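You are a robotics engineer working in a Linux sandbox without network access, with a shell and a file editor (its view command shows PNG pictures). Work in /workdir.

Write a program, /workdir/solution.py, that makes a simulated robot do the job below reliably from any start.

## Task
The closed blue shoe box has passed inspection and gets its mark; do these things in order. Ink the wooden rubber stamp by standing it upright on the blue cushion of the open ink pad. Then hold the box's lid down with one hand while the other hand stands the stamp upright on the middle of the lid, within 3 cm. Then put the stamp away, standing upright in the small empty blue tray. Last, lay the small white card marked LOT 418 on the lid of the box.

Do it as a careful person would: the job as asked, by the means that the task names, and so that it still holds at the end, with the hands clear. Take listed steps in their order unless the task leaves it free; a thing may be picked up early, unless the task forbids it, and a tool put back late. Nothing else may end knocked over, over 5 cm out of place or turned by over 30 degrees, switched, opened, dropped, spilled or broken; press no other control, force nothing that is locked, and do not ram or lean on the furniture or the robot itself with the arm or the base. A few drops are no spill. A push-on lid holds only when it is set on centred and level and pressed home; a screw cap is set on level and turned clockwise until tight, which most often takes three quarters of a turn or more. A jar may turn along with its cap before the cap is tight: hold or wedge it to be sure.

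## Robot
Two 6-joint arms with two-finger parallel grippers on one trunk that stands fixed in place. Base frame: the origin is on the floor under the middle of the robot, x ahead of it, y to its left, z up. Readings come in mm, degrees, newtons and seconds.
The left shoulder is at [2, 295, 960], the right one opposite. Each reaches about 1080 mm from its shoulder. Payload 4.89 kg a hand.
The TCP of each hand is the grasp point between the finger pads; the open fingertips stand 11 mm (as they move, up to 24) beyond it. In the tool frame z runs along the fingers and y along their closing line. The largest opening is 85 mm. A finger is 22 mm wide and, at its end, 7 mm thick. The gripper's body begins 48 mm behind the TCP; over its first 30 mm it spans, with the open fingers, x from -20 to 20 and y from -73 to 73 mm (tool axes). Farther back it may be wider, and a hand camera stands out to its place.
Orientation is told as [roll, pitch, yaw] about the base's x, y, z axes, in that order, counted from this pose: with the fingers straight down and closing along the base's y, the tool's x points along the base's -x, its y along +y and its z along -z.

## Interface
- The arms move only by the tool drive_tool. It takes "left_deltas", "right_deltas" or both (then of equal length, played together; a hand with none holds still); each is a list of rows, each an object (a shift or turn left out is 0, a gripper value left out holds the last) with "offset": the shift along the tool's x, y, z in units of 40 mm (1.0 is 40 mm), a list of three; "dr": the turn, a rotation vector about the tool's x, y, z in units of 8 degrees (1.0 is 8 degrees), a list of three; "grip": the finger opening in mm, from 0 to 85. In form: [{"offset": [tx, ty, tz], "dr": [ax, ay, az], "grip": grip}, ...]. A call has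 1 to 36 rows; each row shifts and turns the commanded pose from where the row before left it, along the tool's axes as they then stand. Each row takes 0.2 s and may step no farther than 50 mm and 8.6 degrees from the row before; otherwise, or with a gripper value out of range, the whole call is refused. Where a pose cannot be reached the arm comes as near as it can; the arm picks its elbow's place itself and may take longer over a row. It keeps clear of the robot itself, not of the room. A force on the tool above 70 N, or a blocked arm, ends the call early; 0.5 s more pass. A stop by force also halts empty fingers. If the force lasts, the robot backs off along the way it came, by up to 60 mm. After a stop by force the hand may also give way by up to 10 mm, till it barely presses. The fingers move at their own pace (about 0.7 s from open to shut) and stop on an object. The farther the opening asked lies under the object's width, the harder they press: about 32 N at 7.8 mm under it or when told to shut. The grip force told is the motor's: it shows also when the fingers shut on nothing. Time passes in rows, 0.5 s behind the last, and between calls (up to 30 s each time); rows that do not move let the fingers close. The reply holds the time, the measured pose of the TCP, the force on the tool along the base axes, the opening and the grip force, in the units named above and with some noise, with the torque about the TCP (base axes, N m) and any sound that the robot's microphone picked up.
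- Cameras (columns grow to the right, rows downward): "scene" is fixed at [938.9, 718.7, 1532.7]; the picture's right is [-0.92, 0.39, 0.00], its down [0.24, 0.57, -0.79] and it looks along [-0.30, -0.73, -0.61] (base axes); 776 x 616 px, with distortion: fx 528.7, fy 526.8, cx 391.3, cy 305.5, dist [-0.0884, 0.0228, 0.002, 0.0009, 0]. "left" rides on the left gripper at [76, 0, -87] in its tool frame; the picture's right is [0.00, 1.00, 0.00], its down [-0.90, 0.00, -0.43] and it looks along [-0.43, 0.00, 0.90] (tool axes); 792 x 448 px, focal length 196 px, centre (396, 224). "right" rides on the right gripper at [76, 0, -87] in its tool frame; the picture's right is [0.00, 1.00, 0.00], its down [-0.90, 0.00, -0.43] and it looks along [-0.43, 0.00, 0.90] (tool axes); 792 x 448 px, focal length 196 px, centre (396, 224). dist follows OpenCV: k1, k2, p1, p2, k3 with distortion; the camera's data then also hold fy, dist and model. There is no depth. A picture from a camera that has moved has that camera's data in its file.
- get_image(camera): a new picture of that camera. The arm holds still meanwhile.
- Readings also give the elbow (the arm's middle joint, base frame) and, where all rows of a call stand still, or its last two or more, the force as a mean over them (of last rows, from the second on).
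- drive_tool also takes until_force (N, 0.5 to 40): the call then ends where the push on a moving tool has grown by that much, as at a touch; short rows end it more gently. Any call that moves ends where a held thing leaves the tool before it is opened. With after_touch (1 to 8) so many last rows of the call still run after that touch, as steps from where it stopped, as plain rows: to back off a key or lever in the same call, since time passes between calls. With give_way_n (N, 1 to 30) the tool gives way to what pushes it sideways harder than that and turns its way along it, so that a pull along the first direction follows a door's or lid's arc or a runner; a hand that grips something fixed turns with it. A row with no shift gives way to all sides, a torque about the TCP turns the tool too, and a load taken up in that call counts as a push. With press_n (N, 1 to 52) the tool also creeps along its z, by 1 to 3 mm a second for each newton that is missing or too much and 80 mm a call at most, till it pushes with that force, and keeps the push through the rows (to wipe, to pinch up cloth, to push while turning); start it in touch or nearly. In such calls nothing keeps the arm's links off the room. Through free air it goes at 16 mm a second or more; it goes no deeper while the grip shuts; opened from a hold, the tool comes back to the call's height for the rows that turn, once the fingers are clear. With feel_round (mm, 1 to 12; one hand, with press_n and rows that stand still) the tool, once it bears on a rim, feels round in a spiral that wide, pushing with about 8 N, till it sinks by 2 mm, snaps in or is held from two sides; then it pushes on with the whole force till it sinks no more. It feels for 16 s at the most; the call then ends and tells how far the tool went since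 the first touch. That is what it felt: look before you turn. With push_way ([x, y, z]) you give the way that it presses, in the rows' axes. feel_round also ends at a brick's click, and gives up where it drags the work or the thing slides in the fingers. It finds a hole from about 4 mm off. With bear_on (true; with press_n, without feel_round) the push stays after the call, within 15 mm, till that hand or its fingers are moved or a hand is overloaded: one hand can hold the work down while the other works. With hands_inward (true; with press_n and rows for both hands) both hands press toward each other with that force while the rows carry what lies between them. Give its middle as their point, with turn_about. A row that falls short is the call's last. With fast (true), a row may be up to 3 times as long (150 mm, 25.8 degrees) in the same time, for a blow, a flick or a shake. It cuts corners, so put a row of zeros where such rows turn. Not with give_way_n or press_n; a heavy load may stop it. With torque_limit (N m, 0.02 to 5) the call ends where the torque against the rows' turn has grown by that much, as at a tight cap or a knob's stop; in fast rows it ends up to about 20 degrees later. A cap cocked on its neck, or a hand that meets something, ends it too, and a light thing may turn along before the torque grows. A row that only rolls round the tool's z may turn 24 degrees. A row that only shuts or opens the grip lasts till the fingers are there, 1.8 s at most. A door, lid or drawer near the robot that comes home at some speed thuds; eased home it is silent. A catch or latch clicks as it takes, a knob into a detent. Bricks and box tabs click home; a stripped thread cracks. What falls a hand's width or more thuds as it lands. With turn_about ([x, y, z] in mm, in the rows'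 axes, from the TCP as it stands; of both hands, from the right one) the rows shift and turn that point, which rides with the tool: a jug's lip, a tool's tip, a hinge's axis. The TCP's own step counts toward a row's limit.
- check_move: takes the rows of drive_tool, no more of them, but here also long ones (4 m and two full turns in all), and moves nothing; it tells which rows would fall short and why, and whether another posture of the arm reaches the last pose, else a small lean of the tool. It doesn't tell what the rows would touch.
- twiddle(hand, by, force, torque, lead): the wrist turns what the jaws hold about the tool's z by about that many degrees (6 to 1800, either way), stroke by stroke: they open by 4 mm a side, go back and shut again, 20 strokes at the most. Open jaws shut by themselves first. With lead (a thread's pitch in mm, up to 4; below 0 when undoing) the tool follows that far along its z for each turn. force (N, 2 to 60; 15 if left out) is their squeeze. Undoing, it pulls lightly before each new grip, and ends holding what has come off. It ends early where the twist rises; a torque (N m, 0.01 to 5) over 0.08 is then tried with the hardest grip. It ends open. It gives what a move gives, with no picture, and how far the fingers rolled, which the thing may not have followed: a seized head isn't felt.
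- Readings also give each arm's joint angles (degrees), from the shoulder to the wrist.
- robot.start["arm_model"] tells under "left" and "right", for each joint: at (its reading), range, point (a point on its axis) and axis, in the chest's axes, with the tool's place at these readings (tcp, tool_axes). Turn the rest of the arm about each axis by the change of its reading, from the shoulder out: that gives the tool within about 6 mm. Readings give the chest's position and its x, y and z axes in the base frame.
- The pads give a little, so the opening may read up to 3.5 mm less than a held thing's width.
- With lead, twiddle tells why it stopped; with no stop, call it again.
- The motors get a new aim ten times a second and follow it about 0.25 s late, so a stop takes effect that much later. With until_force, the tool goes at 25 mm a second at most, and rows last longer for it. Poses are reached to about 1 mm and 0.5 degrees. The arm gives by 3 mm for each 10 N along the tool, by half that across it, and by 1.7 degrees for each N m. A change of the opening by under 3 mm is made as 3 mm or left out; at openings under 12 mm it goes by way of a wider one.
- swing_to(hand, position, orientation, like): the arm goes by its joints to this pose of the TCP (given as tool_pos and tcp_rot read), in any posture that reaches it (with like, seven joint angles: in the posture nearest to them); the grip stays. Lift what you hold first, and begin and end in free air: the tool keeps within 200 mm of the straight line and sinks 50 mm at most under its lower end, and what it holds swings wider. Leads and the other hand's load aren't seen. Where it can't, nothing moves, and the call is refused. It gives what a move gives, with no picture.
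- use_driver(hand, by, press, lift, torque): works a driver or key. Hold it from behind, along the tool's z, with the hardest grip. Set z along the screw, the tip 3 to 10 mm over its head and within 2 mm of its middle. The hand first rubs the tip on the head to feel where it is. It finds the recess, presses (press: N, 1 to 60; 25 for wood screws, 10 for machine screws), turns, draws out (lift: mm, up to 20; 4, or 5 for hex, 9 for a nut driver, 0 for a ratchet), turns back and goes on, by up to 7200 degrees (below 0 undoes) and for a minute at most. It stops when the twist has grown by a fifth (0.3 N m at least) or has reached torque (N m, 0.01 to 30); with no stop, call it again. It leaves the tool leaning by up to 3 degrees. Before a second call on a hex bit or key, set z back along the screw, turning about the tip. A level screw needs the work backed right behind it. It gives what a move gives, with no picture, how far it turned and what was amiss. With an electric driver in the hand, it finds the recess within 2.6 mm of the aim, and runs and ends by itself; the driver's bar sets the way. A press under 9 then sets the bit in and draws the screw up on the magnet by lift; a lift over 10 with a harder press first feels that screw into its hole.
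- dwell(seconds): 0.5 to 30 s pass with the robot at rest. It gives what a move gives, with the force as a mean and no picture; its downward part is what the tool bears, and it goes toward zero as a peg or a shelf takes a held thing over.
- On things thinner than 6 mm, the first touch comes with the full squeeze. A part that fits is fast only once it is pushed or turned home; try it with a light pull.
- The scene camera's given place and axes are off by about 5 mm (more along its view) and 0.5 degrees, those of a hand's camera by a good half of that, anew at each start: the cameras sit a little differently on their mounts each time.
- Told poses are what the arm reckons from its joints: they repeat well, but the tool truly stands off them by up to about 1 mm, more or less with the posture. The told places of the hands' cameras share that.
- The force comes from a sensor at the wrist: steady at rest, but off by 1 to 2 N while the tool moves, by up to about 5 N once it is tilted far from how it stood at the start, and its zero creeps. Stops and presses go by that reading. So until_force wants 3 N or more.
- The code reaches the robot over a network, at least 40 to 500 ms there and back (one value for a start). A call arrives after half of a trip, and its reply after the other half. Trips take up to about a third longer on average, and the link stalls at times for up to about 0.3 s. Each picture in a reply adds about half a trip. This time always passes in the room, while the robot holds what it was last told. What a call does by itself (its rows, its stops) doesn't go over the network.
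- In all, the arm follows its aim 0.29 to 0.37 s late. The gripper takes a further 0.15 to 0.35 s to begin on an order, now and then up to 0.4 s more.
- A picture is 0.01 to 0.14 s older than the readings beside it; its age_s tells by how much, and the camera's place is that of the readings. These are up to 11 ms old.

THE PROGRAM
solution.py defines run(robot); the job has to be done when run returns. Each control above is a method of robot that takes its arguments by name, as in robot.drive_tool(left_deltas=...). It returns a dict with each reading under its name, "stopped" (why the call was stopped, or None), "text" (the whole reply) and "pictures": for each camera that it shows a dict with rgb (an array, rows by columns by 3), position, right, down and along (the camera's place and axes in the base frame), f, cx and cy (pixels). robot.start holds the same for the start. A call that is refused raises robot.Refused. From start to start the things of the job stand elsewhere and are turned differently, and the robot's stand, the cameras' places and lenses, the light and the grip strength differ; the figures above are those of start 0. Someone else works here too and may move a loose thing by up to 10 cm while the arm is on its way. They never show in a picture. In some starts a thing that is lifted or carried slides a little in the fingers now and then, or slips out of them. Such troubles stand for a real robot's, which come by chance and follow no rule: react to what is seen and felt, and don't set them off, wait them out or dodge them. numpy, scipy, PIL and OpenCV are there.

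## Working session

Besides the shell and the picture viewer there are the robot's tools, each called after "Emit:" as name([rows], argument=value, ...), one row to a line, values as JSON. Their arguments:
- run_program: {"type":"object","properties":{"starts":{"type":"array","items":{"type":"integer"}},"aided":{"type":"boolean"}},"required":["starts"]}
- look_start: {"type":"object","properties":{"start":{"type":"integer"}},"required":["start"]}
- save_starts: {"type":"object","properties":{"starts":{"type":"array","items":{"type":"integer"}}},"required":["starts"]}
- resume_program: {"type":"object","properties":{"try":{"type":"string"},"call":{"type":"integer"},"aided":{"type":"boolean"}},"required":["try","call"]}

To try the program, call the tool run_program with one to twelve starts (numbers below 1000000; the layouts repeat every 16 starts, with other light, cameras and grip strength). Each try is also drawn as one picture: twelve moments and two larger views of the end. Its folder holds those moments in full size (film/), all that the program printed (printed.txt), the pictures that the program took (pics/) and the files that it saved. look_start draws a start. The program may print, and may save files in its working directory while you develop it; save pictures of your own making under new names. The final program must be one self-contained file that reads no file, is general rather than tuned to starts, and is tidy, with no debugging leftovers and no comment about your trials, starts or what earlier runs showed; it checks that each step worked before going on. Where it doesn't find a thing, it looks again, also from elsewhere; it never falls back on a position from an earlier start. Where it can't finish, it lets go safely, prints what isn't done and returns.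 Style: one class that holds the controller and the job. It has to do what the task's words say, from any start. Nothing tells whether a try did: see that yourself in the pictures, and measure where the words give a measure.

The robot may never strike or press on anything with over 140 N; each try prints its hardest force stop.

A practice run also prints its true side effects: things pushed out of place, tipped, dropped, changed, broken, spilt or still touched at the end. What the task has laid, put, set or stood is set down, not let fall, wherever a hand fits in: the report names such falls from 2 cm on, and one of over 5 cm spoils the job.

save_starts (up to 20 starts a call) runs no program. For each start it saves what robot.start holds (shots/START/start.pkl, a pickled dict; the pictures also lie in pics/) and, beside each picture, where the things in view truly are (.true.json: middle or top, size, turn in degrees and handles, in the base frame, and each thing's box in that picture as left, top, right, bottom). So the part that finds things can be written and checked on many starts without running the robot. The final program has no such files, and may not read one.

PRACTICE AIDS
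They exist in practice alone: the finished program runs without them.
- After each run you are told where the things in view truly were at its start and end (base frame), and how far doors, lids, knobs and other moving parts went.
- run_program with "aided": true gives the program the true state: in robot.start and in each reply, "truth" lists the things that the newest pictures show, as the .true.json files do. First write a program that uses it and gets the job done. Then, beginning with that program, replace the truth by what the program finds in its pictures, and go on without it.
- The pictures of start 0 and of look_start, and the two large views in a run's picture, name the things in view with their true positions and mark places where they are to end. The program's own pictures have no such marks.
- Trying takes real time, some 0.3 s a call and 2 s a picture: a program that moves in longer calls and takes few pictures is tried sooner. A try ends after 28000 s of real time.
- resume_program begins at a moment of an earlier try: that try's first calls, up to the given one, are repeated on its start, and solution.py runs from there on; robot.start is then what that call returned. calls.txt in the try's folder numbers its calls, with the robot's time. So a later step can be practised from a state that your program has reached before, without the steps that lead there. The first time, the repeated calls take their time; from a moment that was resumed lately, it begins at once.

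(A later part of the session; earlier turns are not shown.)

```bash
            end = moved(start, shift - drift * (1, 1, 0))
            self.press(hand, 5.0, [start] * 3 + self.straight(start, end, 9.0) + [end])
            self.things["card"] = moved(self.things["card"], end[:3, 3] - start[:3, 3])
        self.glide(hand, moved(self.pose(hand), 50 * UP), step=15)

    def pinch_card(self, hand, tool):
        """Take the overhanging card by its faces, lift it and see that it came along."""
        card, watcher = self.things["card"], OTHER[hand]
        lifted = moved(tool, 35.0 * self.counter[:3, 0] + 85.0 * UP)
        way = [tool @ frame(-70 * UP), tool, lifted, moved(tool, 200 * UP)]
        keep_off = np.vstack([self.balls(hand, pose, self.solve(hand, pose, -1), 30.0) for pose in way])
        self.park(watcher)
        self.travel(hand, way[0], 30.0, flip=-1)
        self.find_card([watcher], keep_off)
        tool = self.plan_pinch(self.things["card"])
        if tool is None or apart(tool, way[1])[0] > 12 or apart(tool, way[1])[1] > 12:
            raise RuntimeError("the card has moved")
        self.glide(hand, tool @ frame(-45 * UP))
        self.feel(hand, tool @ frame(6 * UP))
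        self.glide(hand, moved(self.pose(hand) @ frame(-3 * UP), (tool[2, 3] - self.pose(hand)[2, 3]) * UP))
        self.set_fingers(hand, 0)
        self.load[hand] = "card", np.linalg.inv(self.pose(hand)) @ self.things.pop("card")
        self.glide(hand, moved(self.pose(hand), 8.0 * UP))
        self.glide(hand, moved(self.pose(hand), 14.0 * self.counter[:3, 0] + 16.0 * UP), step=10)
        self.glide(hand, moved(tool, 35.0 * self.counter[:3, 0] + 85.0 * UP), step=15)
        self.check_held_card(hand, watcher)

    def check_held_card(self, hand, watcher):
        expected = self.pose(hand) @ self.load[hand][1]
        for _ in self.viewpoints([watcher], expected[:3, 3], (30, 55)):
            card = self.match_card(self.snap(watcher), expected, 30.0)
            if card is not None:
                self.load[hand] = "card", np.linalg.inv(self.pose(hand)) @ card
                return
        self.load[hand] = None
        self.set_fingers(hand, 30.0)
        raise RuntimeError("the card is not in the fingers")

    def put_card_down(self, hand, target):
        """Rest the card's far edge on the target, then lower its near edge and slip out."""
        in_hand = self.load[hand][1]
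        if self.pose(OTHER[hand])[0, 3] > 450:
            self.park(OTHER[hand])
        for _ in range(3):
            self.survey("box")
            station = self.things.get(target)
            tool, slipped = self.plan_laying(hand, in_hand, target)
            self.travel(hand, moved(tool, 18 * UP), flip=-1)
            if self.unmoved(hand, target, station):
                break
        else:
            raise RuntimeError(f"the {target} does not stay where it was seen")
        self.feel(hand, tool)
        card = self.pose(hand) @ in_hand
        self.load[hand] = None
        self.set_fingers(hand, 12.0)
        path = self.straight(self.pose(hand), slipped, 5.0, 2.0)
        self.follow(hand, path, np.linspace(15.0, 36.0, len(path)))
        back = -slipped[:3, 2] * (1, 1, 0) / np.hypot(*slipped[:2, 2])
        self.glide(hand, moved(slipped, 45.0 * back), step=8)
        self.glide(hand, moved(slipped, 75.0 * back + 60.0 * UP), step=15)
        self.things["card"] = turned("z", yaw_of(card), (*card[:2, 3], COUNTER + STANDING_HEIGHT[target]))

    def plan_laying(self, hand, in_hand, target):
        """Tool poses with the card's far edge on the target, and with the lower fingertip on it."""
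        ground = COUNTER + STANDING_HEIGHT[target]
        spots = self.free_spots(80.0) if target == "counter" else [(self.things[target], 0.0)]
        roll = 90.0 * np.sign(self.pose(hand)[:3, 1] @ aimed(0, 90, 90)[:3, 1])
        plans = []
        for (spot, cost), heading, dip in product(spots, range(-20, 65, 10), (26, 29, 32, 36)):
            attitude = aimed(heading, 90 - dip, roll)
            corners = apply(attitude @ in_hand, outline(CARD, 0, 1))
            tool = moved(attitude, np.append(spot[:2, 3] - corners[:, :2].mean(axis=0),
                                             ground + 2.0 - corners[:, 2].min()))
            steep = aimed(heading, 45, roll)
            tip = apply(tool, TIP * UP) - 16.0 * aimed(heading, 90, roll)[:3, 2]
            tip[2] = ground + 4.0
            slipped = moved(steep, tip - apply(steep, (0, -25.0 * np.sign(steep[2, 1]), TIP - 2)))
            strain = self.strain(self.solve(hand, np.array([tool, slipped]), -1)).sum()
            plans.append((cost + strain + 3.0 * dip + 0.2 * abs(heading), tool, slipped))
        for index in self.cheapest(np.array([plan[0] for plan in plans])):
            _, tool, slipped = plans[index]
            if min(self.gap(hand, [tool], 12.0, ("other arm", "load"), -1),
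                   self.gap(hand, [moved(slipped, 2 * UP)], 36.0, ("other arm", "load"), -1)) > 3:
                return tool, slipped
        raise RuntimeError(f"no way to lay the card on the {target}")

    # ------------------------------------------------------------------ finding things

    def survey(self, *names):
        """Make sure that these things are known, looking from further places until they are."""
        def missing():
            return [name for name in names if name not in self.things]

        if self.counter is None:
            for hand in HANDS:
                self.counter = self.find_edge(self.snap(hand))
                if self.counter is not None:
                    break
            else:
                raise RuntimeError("the counter's edge is not seen")
        for camera in HANDS if missing() and self.things else ():
            self.look(camera)
            if not missing():
                return
        for place, slant in self.search_places(missing()):
            for hand in self.viewpoints(self.free_hands(place), place, slant, 430.0, 1):
                self.look(hand)
            if not missing():
                return
        if missing():
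            raise RuntimeError("not found: " + ", ".join(missing()))

    def search_places(self, names):
        """Places to look at: the middle of the counter, hints of the scene camera, then all along."""
        if not names:
            return
        yield apply(self.counter, (200, 100, 0)), (0, 25)
        scene = self.snap("scene")
        for name in names:
            hint = None if name in self.things else self.search(scene, name)
            if hint is not None:
                yield hint[:3, 3], (0, 25)
        for slant, depth, along in product(((0, 25), (25, 45)), (150, 350), (-250, 300, 0, -500)):
            yield apply(self.counter, (depth, along, 0)), slant

    def free_hands(self, place):
        """The hands that may be moved for a look, the nearer one first."""
        hands = HANDS if place[1] > -100 else HANDS[::-1]
        return [hand for hand in hands if hand != self.holder and not self.load[hand]]

    def viewpoints(self, hands, place, slant, distance=330.0, count=4, keep_off=None):
        """Bring a hand camera to different places with a free view of a place; yields the hand."""
        attitudes = np.array([aimed(*angles) for angles
                              in product(range(-180, 180, 15), range(0, 70, 10), (0, 180))])
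        rays = attitudes[:, :3, :3] @ FREE_RAY
        slants = np.degrees(np.arccos(-rays[:, 2]))
        tools = attitudes.copy()
        tools[:, :3, 3] = place - distance * rays - attitudes[:, :3, :3] @ CAMERA
        for hand in hands:
            joints = self.solve(hand, tools, 1)
            costs = (self.strain(joints) + 0.1 * np.abs(joints - self.joints(hand)).sum(axis=1)
                     + 0.5 * np.abs(slants - np.mean(slant)) + 20.0 * (tools[:, 2, 0] < 0) * (hand == "left"))
            costs[(slants < slant[0]) | (slants > slant[1])] = np.inf
            used = []
            for index in self.cheapest(costs):
                tool, ray = tools[index], rays[index]
                if len(used) == count:
                    break
                if any(ray @ earlier > np.cos(np.radians(22)) for earlier in used):
                    continue
                sight = np.column_stack([place - np.linspace(70, distance, 8)[:, None] * ray, np.full(8, 15.0)])
                if self.gap(hand, [tool], 85.0) < 25 or min(
                        self.room_gap(sight, ("counter",)),
                        self.ball_gap(sight, frame(), self.current_balls(OTHER[hand]))) < 0:
                    continue
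                if keep_off is not None and self.ball_gap(
                        self.balls(hand, tool, joints[index], 85.0), frame(), keep_off) < ARM_GAP + 25:
                    continue
                used.append(ray)
                if self.flip(hand) < 0:
                    self.park(hand)
                path = self.route(hand, tool, 1)
                if path is not None:
                    self.follow(hand, path)
                    yield hand

    def look(self, hand):
        """Take a picture and bring all that it shows up to date; returns the names of those."""
        view = self.snap(hand)
        shown = []
        for name in LOOKS:
            if any(load and load[0] == name for load in self.load.values()):
                continue
            if name in self.things:
                if name == "detector" or np.linalg.norm(self.things[name][:3, 3] - view.place) > 650:
                    continue
                fit = self.fit(view, name, self.things[name], pull=1.0)
                if fit.seen < 0.2:
                    continue
                if fit.match > 0.72:
                    self.things[name] = fit.pose
                    shown.append(name)
                    continue
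            pose = self.search(view, name)
            if pose is not None:
                self.things[name] = pose
                shown.append(name)
            elif name in self.things and fit.seen > 0.5 and fit.match < 0.45:
                del self.things[name]
        return shown

    def unmoved(self, hand, name, pose):
        """Look whether a station is still where it was."""
        if name == "counter":
            return True
        if name not in self.look(hand):
            self.look(OTHER[hand])
        return name in self.things and self.displacement(name, pose) < 7.0

    def confirm(self, hand, name, pose, slack):
        """Give the attempt up unless a thing is seen where it was."""
        if name not in self.look(hand):
            self.things.pop(name, None)
        if name not in self.things or self.displacement(name, pose) > slack:
            raise RuntimeError(f"the {name} is not where it was seen")

    def displacement(self, name, pose):
        """How far a thing now is from an earlier pose, counting a turn by its outline."""
        points = np.vstack(LOOKS[name][1])
        return np.linalg.norm(apply(pose, points) - apply(self.things[name], points), axis=1).mean()

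    def search(self, view, name):
        """Fit a thing to each patch of its colour in a picture; the best good pose, or None."""
        colour, parts = LOOKS[name]
        middle = np.vstack(parts).mean(axis=0)
        patches = (view.colours[colour] > 0.5) & ~self.claimed(view, name)
        count, _, stats, centres = cv2.connectedComponentsWithStats(
            cv2.morphologyEx(patches.astype(np.uint8), cv2.MORPH_OPEN, np.ones((3, 3))))
        rests = STAMP_RESTS if name == "stamp" else [frame()]
        heights = sorted(STANDING_HEIGHT.values()) if name == "stamp" else [0.0]
        fits = []
        for index, rest, height in product(range(1, count), rests, heights):
            centre = apply(rest, middle)
            place = self.on_plane(view, centres[index], COUNTER + height + centre[2])
            depth, along, _ = local(self.counter, place)
            if not (-30 < depth < 560 and abs(along) < 900):
                continue
            if name == "stamp" and self.ground(place) != COUNTER + height:
                continue
            guesses = [turned("z", yaw, place) @ moved(rest, -centre)
                       for yaw in range(0, 180 if rest[2, 2] > 0.9 else 360, 30)]
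            area = sum(cv2.contourArea(cv2.convexHull(np.float32(self.project(view, apply(guesses[0], part)))))
                       for part in parts)
            if 0.25 < stats[index, cv2.CC_STAT_AREA] / max(area, 1.0) < 4.0:
                rough = [self.fit(view, name, guess, effort=25) for guess in guesses]
                fits += [self.fit(view, name, fit.pose) for fit in sorted(rough, key=lambda f: -f.match)[:2]]
        fits = [fit for fit in fits if fit.match > 0.74 and fit.seen > 0.55]
        return max(fits, key=lambda fit: fit.match + 0.04 * fit.pose[2, 2]).pose if fits else None

    def claimed(self, view, name):
        """The pixels that belong to the larger blue things."""
        mask = np.zeros(view.depth.shape, np.uint8)
        for other in {"tray": ("box",), "pad": ("box", "tray")}.get(name, ()):
            if other in self.things:
                self.draw(mask, view.matrix, other, self.things[other])
        return cv2.dilate(mask, np.ones((7, 7))) > 0

    def fit(self, view, name, guess, pull=0.0, effort=160):
        """Shift and turn a thing on its ground until its silhouette covers its colour best.

        pull holds it to the guess in directions that the picture leaves open. The result tells
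        the pose, how well the silhouette matches and what share of it is in sight.
        """
        colour, parts = LOOKS[name]
        points = np.vstack(parts)
        middle, radius = apply(guess, points.mean(axis=0)), np.ptp(points, axis=0).max() / 2.0
        pixels = self.project(view, apply(guess, points))
        size = np.array(view.depth.shape[::-1])
        within = np.all((pixels >= 0) & (pixels < size), axis=1)
        if within.mean() < 0.2:
            return SimpleNamespace(pose=guess, match=0.0, seen=0.0)
        span = np.ptp(np.clip(pixels, 0, size), axis=0).max()
        low = np.maximum(pixels.min(axis=0) - 0.4 * span, 0)
        high = np.minimum(pixels.max(axis=0) + 0.4 * span, size)
        zoom = 180.0 / (high - low).max()
        crop = np.array([[zoom, 0, -zoom * low[0]], [0, zoom, -zoom * low[1]], [0, 0, 1]])
        extent = tuple(int(value) + 1 for value in zoom * (high - low))
        matrix = crop @ view.matrix

        def cut(image):
            return cv2.warpAffine(image.astype(np.float32), crop[:2], extent, borderMode=cv2.BORDER_REPLICATE)

        distance = np.linalg.norm(apply(guess, points) - view.place, axis=1).max()
        hidden = (view.arms < distance) | self.claimed(view, name)
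        if name != "box":
            hidden |= view.depth < distance - 2.0 * radius
        if name != "stamp":
            hidden |= view.stamp
        coloured, visible = cut(view.colours[colour]), 1.0 - cut(hidden)
        if name == "stamp":
            visible = np.maximum(visible, coloured)
        evidence = (2.0 * coloured - 1.0) * visible

        def pose_at(values):
            angle = values[2] / radius
            cos, sin = np.cos(angle), np.sin(angle)
            turn = np.array([[cos, -sin, 0], [sin, cos, 0], [0, 0, 1]])
            return frame(middle - turn @ middle + (values[0], values[1], 0), turn) @ guess

        def silhouette(values):
            return self.draw(np.zeros(extent[::-1], np.uint8), matrix, name, pose_at(values))

        area = max(1.0, silhouette(np.zeros(3)).sum())

        def cost(values):
            return (-cv2.sumElems(evidence * silhouette(values))[0] / area
                    + 0.03 * pull * np.linalg.norm(values) / radius)

        best = minimize(cost, np.zeros(3), method="Nelder-Mead", options={
            "initial_simplex": np.vstack([np.zeros(3), 0.2 * radius * np.eye(3)]),
            "maxfev": effort, "xatol": 0.2, "fatol": 1e-3}).x
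        inside = silhouette(best)
        around = cv2.dilate(inside, np.ones((15, 15))) - inside
        shown = (visible * inside).sum()
        match = (coloured * visible * inside).sum() / (shown + (coloured * visible * around).sum() + 1.0)
        return SimpleNamespace(pose=pose_at(best), match=match, seen=within.mean() * shown / max(1, inside.sum()))

    @staticmethod
    def draw(mask, matrix, name, pose):
        for part in LOOKS[name][1]:
            rays = apply(pose, part) @ matrix[:, :3].T + matrix[:, 3]
            rays = rays[rays[:, 2] > 15.0]
            if len(rays) > 2:
                cv2.fillConvexPoly(mask, cv2.convexHull(np.int32(16 * rays[:, :2] / rays[:, 2:])), 1, shift=4)
        return mask

    def find_edge(self, view, near=None):
        """The counter's front edge: the long step from the dark floor or front to the light top."""
        if near is None:
            base, depths, yaws, half = frame((650, 0, COUNTER)), np.arange(-200, 200.0), np.arange(-10, 10.1, 0.5), 450
        else:
            base, depths, yaws, half = moved(self.counter, near * self.counter[:3, 1]), np.arange(-14, 14, 0.5), [0], 200
        gap = 5.0 if near is None else 3.0
        grid = np.array(list(product(depths, np.linspace(-half, half, 61), [0.0]))).reshape(len(depths), -1, 3)
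        best = 0.2, None
        for yaw in yaws:
            line = base @ turned("z", yaw)
            inner, outer = (self.sample(view, view.light, apply(moved(line, sign * gap * line[:3, 0]), grid))
                            for sign in (1, -1))
            steps = np.clip(inner - outer, 0, 1.5)
            scores = np.nansum(steps, axis=1) / np.maximum(np.isfinite(steps).sum(axis=1), 20)
            if scores.max() > best[0]:
                peak = np.maximum(scores - 0.75 * scores.max(), 0) * (np.abs(depths - depths[scores.argmax()]) < 2 * gap)
                best = scores.max(), line @ frame((peak @ depths / peak.sum(), -(near or 0.0), 0))
        return best[1]

    def find_card(self, hands=None, keep_off=None):
        """Find the card, and the counter's edge beside it, from a slant that keeps the glare off."""
        def seen_by(hand):
            view = self.snap(hand)
            card = self.match_card(view, self.things["card"], 130.0) if "card" in self.things else None
            if card is None:
                card = self.search_card(view)
            if card is None:
                return False
            self.things["card"] = card
            edge = self.find_edge(view, local(self.counter, card[:3, 3])[1])
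            near = np.linalg.norm(card[:3, 3] - view.place) < 480
            if edge is not None and near:
                self.counter = edge
            return near and (edge is not None or card[2, 3] > COUNTER + 5)

        if any(seen_by(hand) for hand in hands or HANDS):
            return
        if "card" not in self.things:
            hint = self.search_card(self.snap("scene"))
            if hint is not None:
                self.things["card"] = hint
        places = [apply(self.counter, (depth, along, 0)) for depth, along in product((80, 280), (50, 300, -200))]
        for place in [self.things["card"][:3, 3]] if "card" in self.things else places:
            for hand in self.viewpoints(hands or self.free_hands(place), place, (35, 55), keep_off=keep_off):
                if seen_by(hand):
                    return
        self.things.pop("card", None)
        raise RuntimeError("the card is not seen")

    def search_card(self, view):
        card = self.match_card(view, self.counter @ frame((150, 50, 0)), 450.0)
        if card is None and "box" in self.things:
            card = self.match_card(view, self.things["box"] @ frame(BOX[2] * UP), 190.0)
        return card

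    def match_card(self, view, plane, reach):
        """A rectangle of the card's size, lighter than all round it, within reach on a plane."""
        step = 2.0
        count = int((reach + 70.0) / step)
        ticks = step * np.arange(-count, count + 1)
        grid = np.stack([*np.meshgrid(ticks, ticks), np.zeros((len(ticks),) * 2)], axis=-1)
        flat = self.sample(view, view.white, apply(plane, grid)).astype(np.float32)
        known, flat = np.isfinite(flat).astype(np.float32), np.nan_to_num(flat)
        guesses = []
        for yaw in range(0, 180, 6):
            spin = cv2.getRotationMatrix2D((count, count), yaw, 1.0)
            image, weight = (cv2.warpAffine(layer, spin, flat.shape) for layer in (flat, known))
            sides = []
            for axis in (0, 1):
                band = (2, int(CARD[1 - axis] / step) - 4)[::1 - 2 * axis]
                share = cv2.blur(weight, band)
                mean = np.where(share > 0.35, cv2.blur(image, band) / (share + 1e-6), np.nan)
                half = round(CARD[axis] / 2.0 / step)
                sides += [np.roll(mean, sign * (half - 2), 1 - axis) - np.roll(mean, sign * (half + 2), 1 - axis)
                          for sign in (1, -1)]
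            scores = np.nan_to_num(np.min(sides, axis=0), nan=-1.0)
            row, column = np.unravel_index(scores.argmax(), scores.shape)
            guesses.append((scores[row, column], turned("z", yaw) @ frame((ticks[column], ticks[row], 0))))
        rim = outline(CARD, 0, 14).reshape(4, 14, 3)[:, 1:]
        outward = np.array([[0, 1, 0], [-1, 0, 0], [0, -1, 0], [1, 0, 0]])[:, None]

        def contrasts(pose):
            inner, outer = (self.sample(view, view.white, apply(pose, rim + off * outward)) for off in (-2.0, 2.0))
            steps = inner - outer
            return np.nansum(np.clip(steps, -0.5, 0.5), axis=1) / np.maximum(np.isfinite(steps).sum(axis=1), 5)

        best = 0.05, None
        for _, guess in sorted(guesses, key=lambda guess: -guess[0])[:3]:
            def pose_at(values):
                return plane @ guess @ turned("z", values[2], (values[0], values[1], 0))

            pose = pose_at(minimize(lambda values: -contrasts(pose_at(values)).sum(), np.zeros(3), method="Nelder-Mead",
                                    options={"initial_simplex": np.vstack([np.zeros(3), 2.0 * np.eye(3)]),
                                             "xatol": 0.1, "fatol": 1e-3}).x)
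            if contrasts(pose).min() > best[0] and np.linalg.norm(pose[:3, 3] - plane[:3, 3]) < reach:
                best = contrasts(pose).min(), pose
        return best[1]

    # ------------------------------------------------------------------ pictures

    def snap(self, camera):
        """A new picture, with maps of the colours and of what is known to stand in the way."""
        picture = self.note(self.robot.get_image(camera=camera))["pictures"][camera]
        lens = np.array([[picture["f"], 0, picture["cx"]],
                         [0, picture.get("fy", picture["f"]), picture["cy"]], [0, 0, 1.0]])
        rgb = np.asarray(picture["rgb"])
        if "dist" in picture:
            rgb = cv2.undistort(rgb, lens, np.asarray(picture["dist"], float))
        rgb = cv2.GaussianBlur(rgb.astype(np.float32), (0, 0), 0.6)
        top = rgb.max(axis=2)
        grey = (rgb.min(axis=2) > 0.7 * top) & (top > 70) & (top < 240)
        if grey.sum() > 2000:
            rgb *= np.median(rgb[grey].mean(axis=1, keepdims=True) / rgb[grey], axis=0)
        red, green, blue = np.moveaxis(rgb, 2, 0)

        def above(value, threshold, softness):
            return np.clip(0.5 + (value - threshold) / (2.0 * softness), 0.0, 1.0)

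        greenness = (green - np.maximum(red, blue)) / (green + 8.0)
        redness = (red - green) / (red + 8.0)
        colours = {
            "blue": above((blue - np.maximum(red, green)) / (blue + 8.0), 0.25, 0.08),
            "green": above(greenness, 0.12, 0.04) * above(-greenness, -0.36, 0.04),
            "wood": (above((red - blue) / (red + 12.0), 0.3, 0.12) * above(-redness, -0.48, 0.04)
                     * above((red - green) / (np.abs(red - blue) + 4.0), 0.3, 0.06))}
        place = np.asarray(picture["position"], float)
        matrix = lens @ np.array([picture["right"], picture["down"], picture["along"]])
        view = SimpleNamespace(place=place, matrix=np.column_stack([matrix, -matrix @ place]), colours=colours,
                               light=np.log(red + 10.0), white=np.log(rgb.min(axis=2) + 40.0),
                               stamp=cv2.dilate((colours["wood"] > 0.5).astype(np.uint8), np.ones((5, 5))) > 0)
        view.arms, view.depth = self.blockers(view, top.shape, 14.0 if camera == "scene" else 3.0)
        return view

    def blockers(self, view, shape, slack):
        """Per pixel, the distance to the arms with their load, and to those or the box."""
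        rows, columns = np.mgrid[1:shape[0]:3, 1:shape[1]:3]
        rays = np.stack([columns, rows, np.ones_like(rows)], axis=-1) @ np.linalg.inv(view.matrix[:, :3]).T
        rays /= np.linalg.norm(rays, axis=-1, keepdims=True)
        arms = np.full(rows.shape, np.inf)
        for *centre, radius in np.vstack([self.current_balls(hand) for hand in HANDS]):
            offset = centre - view.place
            distance = np.linalg.norm(offset)
            if distance > radius + slack + 15.0 and radius > 1.0:
                hit = rays @ offset > np.sqrt(distance ** 2 - (radius + slack) ** 2)
                arms[hit] = np.minimum(arms[hit], distance - radius)
        depth = arms
        if "box" in self.things:
            box = self.things["box"] @ frame(BOX[2] / 2.0 * UP)
            origin, ways = local(box, view.place), rays @ box[:3, :3] + 1e-9
            ends = [(sign * np.divide(BOX, 2) - origin) / ways for sign in (-1, 1)]
            enter, leave = np.minimum(*ends).max(axis=-1), np.maximum(*ends).min(axis=-1)
            depth = np.minimum(arms, np.where((enter < leave) & (enter > 0), enter, np.inf))
        return [cv2.resize(layer, shape[::-1], interpolation=cv2.INTER_NEAREST) for layer in (arms, depth)]

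    @staticmethod
    def project(view, points):
        rays = points @ view.matrix[:, :3].T + view.matrix[:, 3]
        return np.where(rays[..., 2:] > 15.0, rays[..., :2] / np.maximum(rays[..., 2:], 15.0), -1e4)

    @staticmethod
    def on_plane(view, pixel, height):
        ray = np.linalg.solve(view.matrix[:, :3], (*pixel, 1.0))
        return view.place + ray * (height - view.place[2]) / min(ray[2], -1e-6)

    def sample(self, view, image, points):
        """A picture's values at points in space; NaN where they are hidden or out of it."""
        pixels = np.moveaxis(self.project(view, points)[..., ::-1], -1, 0)
        values = map_coordinates(image, pixels, order=1, cval=np.nan)
        free = map_coordinates(view.depth, pixels, order=0) > np.linalg.norm(points - view.place, axis=-1) - 8.0
        return np.where(free, values, np.nan)

    # ------------------------------------------------------------------ the room

    def obstacles(self):
        """Name, middle pose and size of the blocks that stand for what must not be hit."""
        def block(name, pose, size, offset=(0.0, 0.0)):
            return name, pose @ frame((*offset, size[2] / 2.0)), size

        blocks = [block("counter", moved(self.counter, -COUNTER * UP), (700, 3000, COUNTER), (350, 0)),
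                  block("back", self.counter, (200, 3000, 290), (625, 0))]
        sizes = {"box": BOX, "tray": TRAY, "pad": (110, 72, CUSHION[2]), "stamp": (62, 34, 78)}
        blocks += [block(name, self.things[name], size) for name, size in sizes.items() if name in self.things]
        if "pad" in self.things:
            blocks += [block("pad", self.things["pad"], (110, 72, 10), (0, side * 72)) for side in (-1, 1)]
        if "detector" in self.things:
            plate = frame(self.things["detector"][:3, 3], self.counter[:3, :3])
            blocks.append(block("detector", plate, (PLATE[0] + 120, PLATE[1] + 30, PLATE[2] + 8), (-45, 0)))
            blocks.append(block("detector", plate, (50, PLATE[1] + 10, 112)))
        else:
            blocks.append(block("detector", self.counter, (400, 500, 112), (200, 690)))
        return blocks

    def ground(self, place):
        """The height of whatever one would stand something on at a place."""
        for name, size in (("box", BOX), ("pad", CUSHION), ("tray", TRAY)):
            if name in self.things and np.all(np.abs(local(self.things[name], place)[:2]) < np.divide(size[:2], 2)):
                return COUNTER + STANDING_HEIGHT[name]
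        return COUNTER

    def free_spots(self, radius):
        """Bare places on the counter between the arms, with a cost for each."""
        spots = [self.counter @ frame((depth, along, 0))
                 for depth, along in product(range(90, 300, 40), range(-120, 330, 40))]
        room = [min(self.room_gap(np.array([[*spot[:2, 3], COUNTER, 0.0]]), ("counter", "stamp")),
                    apart(spot, self.things["card"])[0] - 60.0 if "card" in self.things else np.inf)
                for spot in spots]
        costs = [3.0 * max(0.0, radius + 30.0 - gap) + 0.2 * np.hypot(spot[0, 3] - 700.0, spot[1, 3])
                 for spot, gap in zip(spots, room)]
        return sorted(zip(spots, costs), key=lambda pair: pair[1])[:5]

    def room_gap(self, balls, ignore=()):
        """The least distance from balls (x, y, z, radius) to the obstacles."""
        least = np.inf
        for name, pose, size in self.obstacles():
            if name not in ignore:
                beyond = np.abs(local(pose, balls[:, :3])) - np.divide(size, 2)
                distances = np.linalg.norm(np.maximum(beyond, 0), axis=1) + np.minimum(beyond.max(axis=1), 0)
                least = min(least, (distances - balls[:, 3]).min())
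        return least

    def ball_gap(self, balls, pose, others):
        others = self.placed(pose, others)
        return (cdist(balls[:, :3], others[:, :3]) - balls[:, 3:] - others[:, 3]).min()

    def gap(self, hand, poses, opening, ignore=(), flip=1):
        """The least clearance of an arm and its load at these tool poses; -inf if out of reach."""
        joints = self.solve(hand, np.array(poses), flip)
        if not np.isfinite(joints).all():
            return -np.inf
        balls = np.vstack([self.balls(hand, pose, q, opening, "load" not in ignore and "stamp" not in ignore)
                           for pose, q in zip(poses, joints)])
        least = self.room_gap(balls, ignore)
        if "other arm" not in ignore:
            least = min(least, self.ball_gap(balls, frame(), self.current_balls(OTHER[hand])) - ARM_GAP)
        return least

    # ------------------------------------------------------------------ the arms' geometry

    def read_arm_model(self):
        """Link lengths and joint ranges of the left arm; the right one is its mirror image."""
        model = self.robot.start["arm_model"]["left"]
        base, shoulder, _, elbow, wrist_1, wrist_2, wrist_3 = np.array(model["point"])
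        across = np.array(model["axis"][1])
        centre = wrist_2 + (wrist_3 - wrist_2) @ model["axis"][5] * np.array(model["axis"][5])
        self.base = base + self.robot.start["chest position"]
        self.upper_arm = np.linalg.norm(np.cross(elbow - shoulder, across))
        self.forearm = np.linalg.norm(np.cross(wrist_1 - elbow, across))
        self.shoulder_offset, self.wrist_offset = (base - shoulder) @ across, (base - wrist_2) @ across
        self.wrist_length, self.tool_length = np.linalg.norm([centre - wrist_2, centre - model["tcp"]], axis=1)
        self.ranges = np.delete(model["range"], 2, axis=0)

    @staticmethod
    def mirrored(hand, poses):
        mirror = np.diag([1.0, SIDE[hand], 1.0, 1.0])
        return mirror @ poses @ mirror

    def solve(self, hand, poses, flip):
        """Joint angles for tool poses, elbow up, wrist flipped (-1) or not (1); NaN out of reach."""
        def dot(one, two):
            return np.sum(one * two, axis=-1, keepdims=True)

        poses = self.mirrored(hand, poses)
        tool_x, tool_z = poses[..., :3, 0], poses[..., :3, 2]
        centre = poses[..., :3, 3] - self.tool_length * tool_z - self.base
        x, y = centre[..., :1], centre[..., 1:2]
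        with np.errstate(invalid="ignore", divide="ignore"):
            heading = np.arctan2(y, x) + np.arcsin(self.wrist_offset / np.hypot(x, y))
            ahead = np.concatenate([np.cos(heading), np.sin(heading), 0 * heading], axis=-1)
            across = np.cross(UP, ahead)
            bend = flip * np.arccos(-dot(tool_z, across))
            pitch = np.arctan2(flip * dot(tool_z, ahead), -flip * dot(tool_z, UP))
            link = np.cos(pitch) * ahead + np.sin(pitch) * UP
            out, rise = (dot(centre - self.wrist_length * link, way) for way in (ahead, UP))
            elbow = np.arccos((out ** 2 + rise ** 2 - self.upper_arm ** 2 - self.forearm ** 2)
                              / (2.0 * self.upper_arm * self.forearm))
        shoulder = np.arctan2(out, rise) - np.arctan2(self.forearm * np.sin(elbow),
                                                      self.upper_arm + self.forearm * np.cos(elbow))
        roll = np.arctan2(dot(tool_x, np.cross(tool_z, link)), -dot(tool_x, link))
        joints = np.degrees(np.concatenate([-heading, shoulder, elbow, pitch + shoulder + elbow, bend, roll], axis=-1))
        joints[..., 3] = (joints[..., 3] - self.ranges[3, 0]) % 360.0 + self.ranges[3, 0]
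        allowed = np.all((joints > self.ranges[:, 0] + 1.0) & (joints < self.ranges[:, 1] - 1.0), axis=-1)
        return np.where(allowed[..., None], joints, np.nan)

    def links(self, hand, joints):
        """The tool pose at these joint angles, and balls that wrap the arm up to the flange."""
        turn, shoulder, elbow, wrist, bend, roll = np.radians(joints)
        ahead, across = np.array([[np.cos(turn), -np.sin(turn), 0], [np.sin(turn), np.cos(turn), 0]])
        pitch = wrist - shoulder - elbow
        middle = self.base + self.upper_arm * (np.sin(shoulder) * ahead + np.cos(shoulder) * UP)
        wrist_1 = middle + self.forearm * (np.sin(shoulder + elbow) * ahead + np.cos(shoulder + elbow) * UP)
        wrist_2 = wrist_1 - self.wrist_offset * across
        link = np.cos(pitch) * ahead + np.sin(pitch) * UP
        centre = wrist_2 + self.wrist_length * link
        tool_z = np.sin(bend) * (np.sin(pitch) * ahead - np.cos(pitch) * UP) - np.cos(bend) * across
        tool_x = np.sin(roll) * np.cross(tool_z, link) - np.cos(roll) * link
        pose = frame(centre + self.tool_length * tool_z, np.column_stack([tool_x, np.cross(tool_z, tool_x), tool_z]))
        inward = self.shoulder_offset * across
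        tubes = ((self.base - inward, middle - inward, 58, 7), (middle - 1.2 * inward, middle, 62, 3),
                 (middle - 7 * across, wrist_1 - 7 * across, 44, 9), (wrist_1 + 22 * across, wrist_2, 43, 4),
                 (wrist_2 - 25 * link, centre, 43, 4), (centre - 25 * tool_z, centre + 40 * tool_z, 43, 3))
        balls = np.vstack([np.linspace((*start, radius), (*end, radius), count) for start, end, radius, count in tubes])
        return self.mirrored(hand, pose), balls * (1.0, SIDE[hand], 1.0, 1.0)

    def hand_balls(self, pose, opening):
        """Balls that wrap the gripper and its camera."""
        tip, half = TIP - 13.0 * (opening / 85.0) ** 2, opening / 2.0
        finger = np.array([(6, half + 3, tip - 5, 5.5), (5, half + 5, tip - 15, 7.5), (5, half + 8, tip - 27, 9),
                           (8, half + 20, tip - 39, 12), (10, 0.65 * half + 19, -38 - 0.1 * half, 12),
                           (10, 0.3 * half + 16, -57, 13), (6, 42 + 0.55 * half, -43 - 0.3 * half, 12),
                           (6, 52 + 0.2 * half, -65 - 0.5 * half, 13)])
        body = [(0, -22, -78, 28), (0, 22, -78, 28), (0, 0, -115, 42), (0, 0, -155, 42), (82, -10, -98, 20),
                (82, 10, -98, 20), (55, 0, -116, 14), (-44, -10, -98, 27), (-44, 10, -98, 27)]
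        return self.placed(pose, np.vstack([finger * (x, y, 1, 1) for x, y in product((1, -1), (1, -1))] + [body]))

    def balls(self, hand, pose, joints, opening, loaded=True):
        parts = [self.hand_balls(pose, opening), self.links(hand, joints)[1]]
        if loaded and self.load[hand]:
            name, in_hand = self.load[hand]
            parts.append(self.placed(pose @ in_hand, STAMP_BALLS if name == "stamp" else CARD_BALLS))
        return np.vstack(parts)

    def current_balls(self, hand):
        return self.balls(hand, self.pose(hand), self.joints(hand), self.opening(hand))

    @staticmethod
    def placed(pose, balls):
        return np.column_stack([apply(pose, balls[:, :3]), balls[:, 3]])

    def strain(self, joints):
        """A cost that grows toward a stretched elbow, a singular wrist and the joints' ends."""
        spare = np.minimum(joints - self.ranges[:, 0], self.ranges[:, 1] - joints).min(axis=-1)
        elbow, bend = joints[..., 2], np.abs(np.abs(joints[..., 4]) - 90.0)
        cost = np.maximum(0.0, 40.0 - elbow) + np.maximum(0.0, bend - 35.0) + 2.0 * np.maximum(0.0, 10.0 - spare)
        return np.where((elbow > 12.0) & (bend < 70.0) & (spare > 3.0), cost, np.inf)

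    @staticmethod
    def cheapest(costs):
        """The indices of the finite costs, in rising order."""
        order = np.argsort(costs)
        return order[np.isfinite(costs[order])]

    # ------------------------------------------------------------------ readings

    def note(self, reply):
        self.readings.update(reply)
        return reply

    def pose(self, hand):
        turn = Rotation.from_euler("xyz", self.readings[f"{hand}_tcp_rot"], degrees=True)
        return frame(self.readings[f"{hand}_tool_pos"], turn.as_matrix() @ FINGERS_DOWN)

    def joints(self, hand):
        return np.delete(self.readings[f"{hand}_joint angles"], 2)

    def flip(self, hand):
        return 1 if self.joints(hand)[4] > 0 else -1

    def opening(self, hand):
        return self.readings[f"{hand}_opening"]

    def force(self, hand):
        return np.array(self.readings[f"{hand}_wrist_force"])

    def holds(self, hand, name):
        """Whether a hand has this load; one that has left the fingers is forgotten."""
        if self.load[hand] and self.load[hand][0] == "stamp" and self.opening(hand) < 8.0:
            self.load[hand] = None
        return bool(self.load[hand]) and self.load[hand][0] == name

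    # ------------------------------------------------------------------ moves

    def park(self, hand, flip=1):
        """Bring a hand to its own side, high above the floor in front of the counter."""
        rest = {1: moved(aimed(0, 0, 0), (440, 300 * SIDE[hand], 1210)),
                -1: moved(aimed(0, 70, 90), (540, 280 * SIDE[hand], 1180))}
        if self.flip(hand) == flip == 1 and abs(self.joints(hand)[5]) > 90:
            rest[1] = moved(aimed(0, 20, 180) @ turned("z", np.sign(self.joints(hand)[5]) * SIDE[hand] * 50),
                            (500, 300 * SIDE[hand], 1210))
        if apart(self.pose(hand), rest[self.flip(hand)])[0] > 20:
            self.travel(hand, rest[self.flip(hand)], flip=self.flip(hand))
        if self.flip(hand) != flip:
            goal = rest[flip]
            self.note(self.robot.swing_to(
                hand=hand, position=goal[:3, 3].tolist(), like=np.insert(self.solve(hand, goal, flip), 2, 0).tolist(),
                orientation=Rotation.from_matrix(goal[:3, :3] @ FINGERS_DOWN).as_euler("xyz", degrees=True).tolist()))

    def travel(self, hand, goal, opening=None, flip=1):
        """Go to a pose by a free way."""
        if self.flip(hand) != flip:
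            self.park(hand, flip)
        if opening is not None and abs(opening - self.opening(hand)) > 4:
            self.set_fingers(hand, opening)
        path = self.route(hand, goal, flip)
        if path is None:
            raise RuntimeError(f"no free way for the {hand} hand")
        self.follow(hand, path)

    def route(self, hand, goal, flip):
        """The lowest free path to a pose: direct, or up, across and down. None if there is none."""
        start, opening = self.pose(hand), self.opening(hand)
        step = 22.0 if self.load[hand] else 40.0
        ends = [self.gap(hand, [pose], opening, flip=flip) for pose in (start, goal)]
        if not np.isfinite(ends[1]):
            return None
        need = min(MARGIN, *ends) - 2.0
        level = max(start[2, 3], goal[2, 3])
        tops = [-np.inf] + [level + lift for lift in (0, 25, 60, 110, 170, 240)]
        for inward, top in product((0.0, 100.0, 200.0), tops):
            over = [self.raised(hand, pose, max(0.0, top - pose[2, 3]), inward, flip) for pose in (start, goal)]
            for across in (self.straight(*over, step), self.swept(hand, *over, step, flip)):
                if across is None:
                    continue
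                path = self.straight(start, over[0], step) + across + self.straight(over[1], goal, step)
                joints = self.solve(hand, np.array([start] + path), flip)
                if np.abs(np.diff(joints, axis=0)).max(initial=0.0) < 25.0 and (
                        not path or self.gap(hand, path, opening, flip=flip) > need):
                    return path
        return None

    def raised(self, hand, pose, lift, inward=0.0, flip=1):
        """A pose lifted, and drawn toward the arm's base as far as that takes."""
        home = (self.base * (1.0, SIDE[hand], 1.0) - pose[:3, 3]) * (1, 1, 0)
        for pull in np.arange(inward, 300.0, 5.0):
            higher = moved(pose, lift * UP + pull * home / np.linalg.norm(home))
            if lift == pull == 0 or self.solve(hand, higher, flip)[2] > 12.0:
                return higher
        return pose

    @staticmethod
    def shares(rows):
        """Shares of a way for rows that start and end softly, at most 1 / rows apart."""
        count = int(np.ceil(1.3 * rows)) + (rows > 0.3)
        speeds = np.minimum(1.0, np.minimum(np.arange(count) + 1, count - np.arange(count)) / (0.2 * count + 1))
        return np.cumsum(speeds) / speeds.sum()

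    def straight(self, start, end, step, turn=7.0):
        distance, angle = apart(start, end)
        if distance < 0.05 and angle < 0.05:
            return []
        return [between(start, end, share) for share in self.shares(max(distance / step, angle / turn))]

    def swept(self, hand, start, end, step, flip):
        """The path along which all joints turn evenly."""
        first, last = self.solve(hand, np.array([start, end]), flip)
        if not np.isfinite(first + last).all():
            return None
        probes = [self.links(hand, joints)[0] for joints in np.linspace(first, last, 9)]
        distance, angle = 8 * np.max([apart(*pair) for pair in zip(probes, probes[1:])], axis=0)
        return [self.links(hand, first + share * (last - first))[0]
                for share in self.shares(max(distance / step, angle / 7.0, 1.0))]

    def glide(self, hand, goal, step=20.0):
        self.follow(hand, self.straight(self.pose(hand), goal, step))

    def feel(self, hand, goal, force=3.0):
        """Creep toward a pose; True if something was touched on the way."""
        return self.follow(hand, self.straight(self.pose(hand), goal, 4.0), until_force=force)

    def touch_down(self, hand, tool, slack):
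        """Lower the tool until it bears on something, which must be within slack of the pose."""
        self.glide(hand, moved(tool, (slack + 4.0) * UP), step=12)
        touched = self.feel(hand, moved(tool, -slack * UP))
        if not touched or self.pose(hand)[2, 3] > tool[2, 3] + slack:
            self.glide(hand, self.raised(hand, tool, 40.0), step=12)
            raise RuntimeError(f"the {hand} hand met no support at the expected height")

    def press(self, hand, force, path, **options):
        """Follow a path while pushing straight down."""
        self.follow(hand, path, press_n=force, push_way=(-self.pose(hand)[2, :3]).tolist(), **options)

    def set_fingers(self, hand, opening):
        self.note(self.robot.drive_tool(**{f"{hand}_deltas": [{"grip": float(opening)}, {}]}))

    def follow(self, hand, path, openings=None, **options):
        """Drive through tool poses; True if a touch ended the move, as until_force asks."""
        for first in range(0, len(path), 36):
            rows, before = [], self.pose(hand)
            for index, pose in enumerate(path[first:first + 36], first):
                change, before = np.linalg.inv(before) @ pose, pose
                rows.append({"offset": (change[:3, 3] / 40.0).tolist(),
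                             "dr": (Rotation.from_matrix(change[:3, :3]).as_rotvec(degrees=True) / 8.0).tolist()})
                if openings is not None:
                    rows[-1]["grip"] = float(openings[index])
            stopped = self.note(self.robot.drive_tool(**{f"{hand}_deltas": rows}, **options))["stopped"]
            if stopped and "as much as was asked" in stopped:
                return True
            if stopped:
                raise RuntimeError(stopped)
        return False


def run(robot):
    StampJob(robot).run()
E
cat > dev/tail.py <<'E'


# ---- development logging only
import pickle as _pk, time as _tm, traceback as _tb
class _Spy:
    def __init__(s, robot):
        s._r=robot; s.start=robot.start; s.Refused=robot.Refused; s.n=0; s.job=None; s.truth={}
        for t in robot.start.get('truth',[]): s.truth[t['name']]=t
    def __getattr__(s, name):
        def call(**kw):
            rep=getattr(s._r,name)(**kw); s.n+=1
            for t in rep.get('truth',[]) or []: s.truth[t['name']]=t
            if name=='get_image':
                cam=kw['camera']; P=dict(rep['pictures'][cam]); P['rgb']=cv2.imencode('.png',P['rgb'])[1]
                _pk.dump({'cam':cam,'pic':P,'st':{k:v for k,v in rep.items() if k not in('pictures','text')},'truth':dict(s.truth),'fresh':[t['name'] for t in rep.get('truth',[]) or []],'things':dict(s.job.things),'counter':s.job.counter,'load':dict(s.job.load)},open(f'c{s.n:03d}_{cam}.pkl','wb'))
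            hands=[h for h in HANDS if h+'_deltas' in kw or kw.get('hand')==h]
            who='/'.join(f.name for f in _tb.extract_stack()[:-1] if f.name not in('<lambda>','persist','run','follow','snap','<module>','<genexpr>','call','main','wrapped'))[-60:]
            extra=''.join(f" {h[0]} {len(kw.get(h+'_deltas',[]))}r p{rep[h+'_tool_pos']} F{rep[h+'_wrist_force']} o{rep[h+'_opening']} q{np.delete(rep[h+'_joint angles'],2).round().astype(int).tolist()}" for h in hands)
            print(f"#{s.n} t{rep.get('t')} {who} {kw.get('camera','')}{extra} {(rep.get('stopped') or '')[:150]}", *[l for l in rep['text'].split('\n') if 'sound' in l or 'heard' in l or 'short' in l])
            return rep
        return call
_NAMES={'box':'box lid','tray':'sachet tray','pad':'ink pad','stamp':'rubber stamp','card':'inspection card'}
def _err(job,names):
    out=[]
    for n in names:
        t=job.robot.truth.get(_NAMES.get(n))
        if n in job.things and t:
            T=job.things[n]; c=apply(T,(0,0,39 if n=='stamp' else 0)); tc=np.array(t.get('top',t.get('centre')))
            out.append(f"{n} d({c[0]-tc[0]:.0f},{c[1]-tc[1]:.0f},{(yaw_of(T)-t.get('yaw',0)+90)%180-90:.0f}deg)"+(f" true{t['centre']} tilt{t.get('tilt')} up{T[2,2]:.1f}" if n in('stamp','card') else ''))
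        elif n in job.things: out.append(f"{n} {job.things[n][:3,3].round()} {yaw_of(job.things[n]):.0f}")
    return '; '.join(out)
def run(robot):
    spy=_Spy(robot); job=StampJob(spy); spy.job=job
    def wrap(name,after):
        f=getattr(job,name)
        def wrapped(*a,**k):
            t0=_tm.process_time(); r=f(*a,**k); print('    ',name,f'{_tm.process_time()-t0:.1f}s',after(r)); return r
        setattr(job,name,wrapped)
    wrap('look',lambda r:_err(job,r))
    wrap('find_card',lambda r:_err(job,['card'])+f' edge {job.counter[0,3]:.1f} {yaw_of(job.counter):.1f} over {job.overhang(job.things["card"]):.1f}')
    wrap('plan_transfer',lambda r:(r[0],r[2],Rotation.from_matrix(r[1][:3,:3]).as_euler('ZYZ',degrees=True).round().tolist()))
    wrap('plan_slide',lambda r:(r[0],r[2].round()))
    job.run()
E
cat dev/main.py dev/tail.py > solution.py; python3 -c "import solution"; wc dev/main.py
```

```text
/dev/vda        252G  1.5G   80G   2% /
75M	runs
 1306  7669 68469 dev/main.py
```

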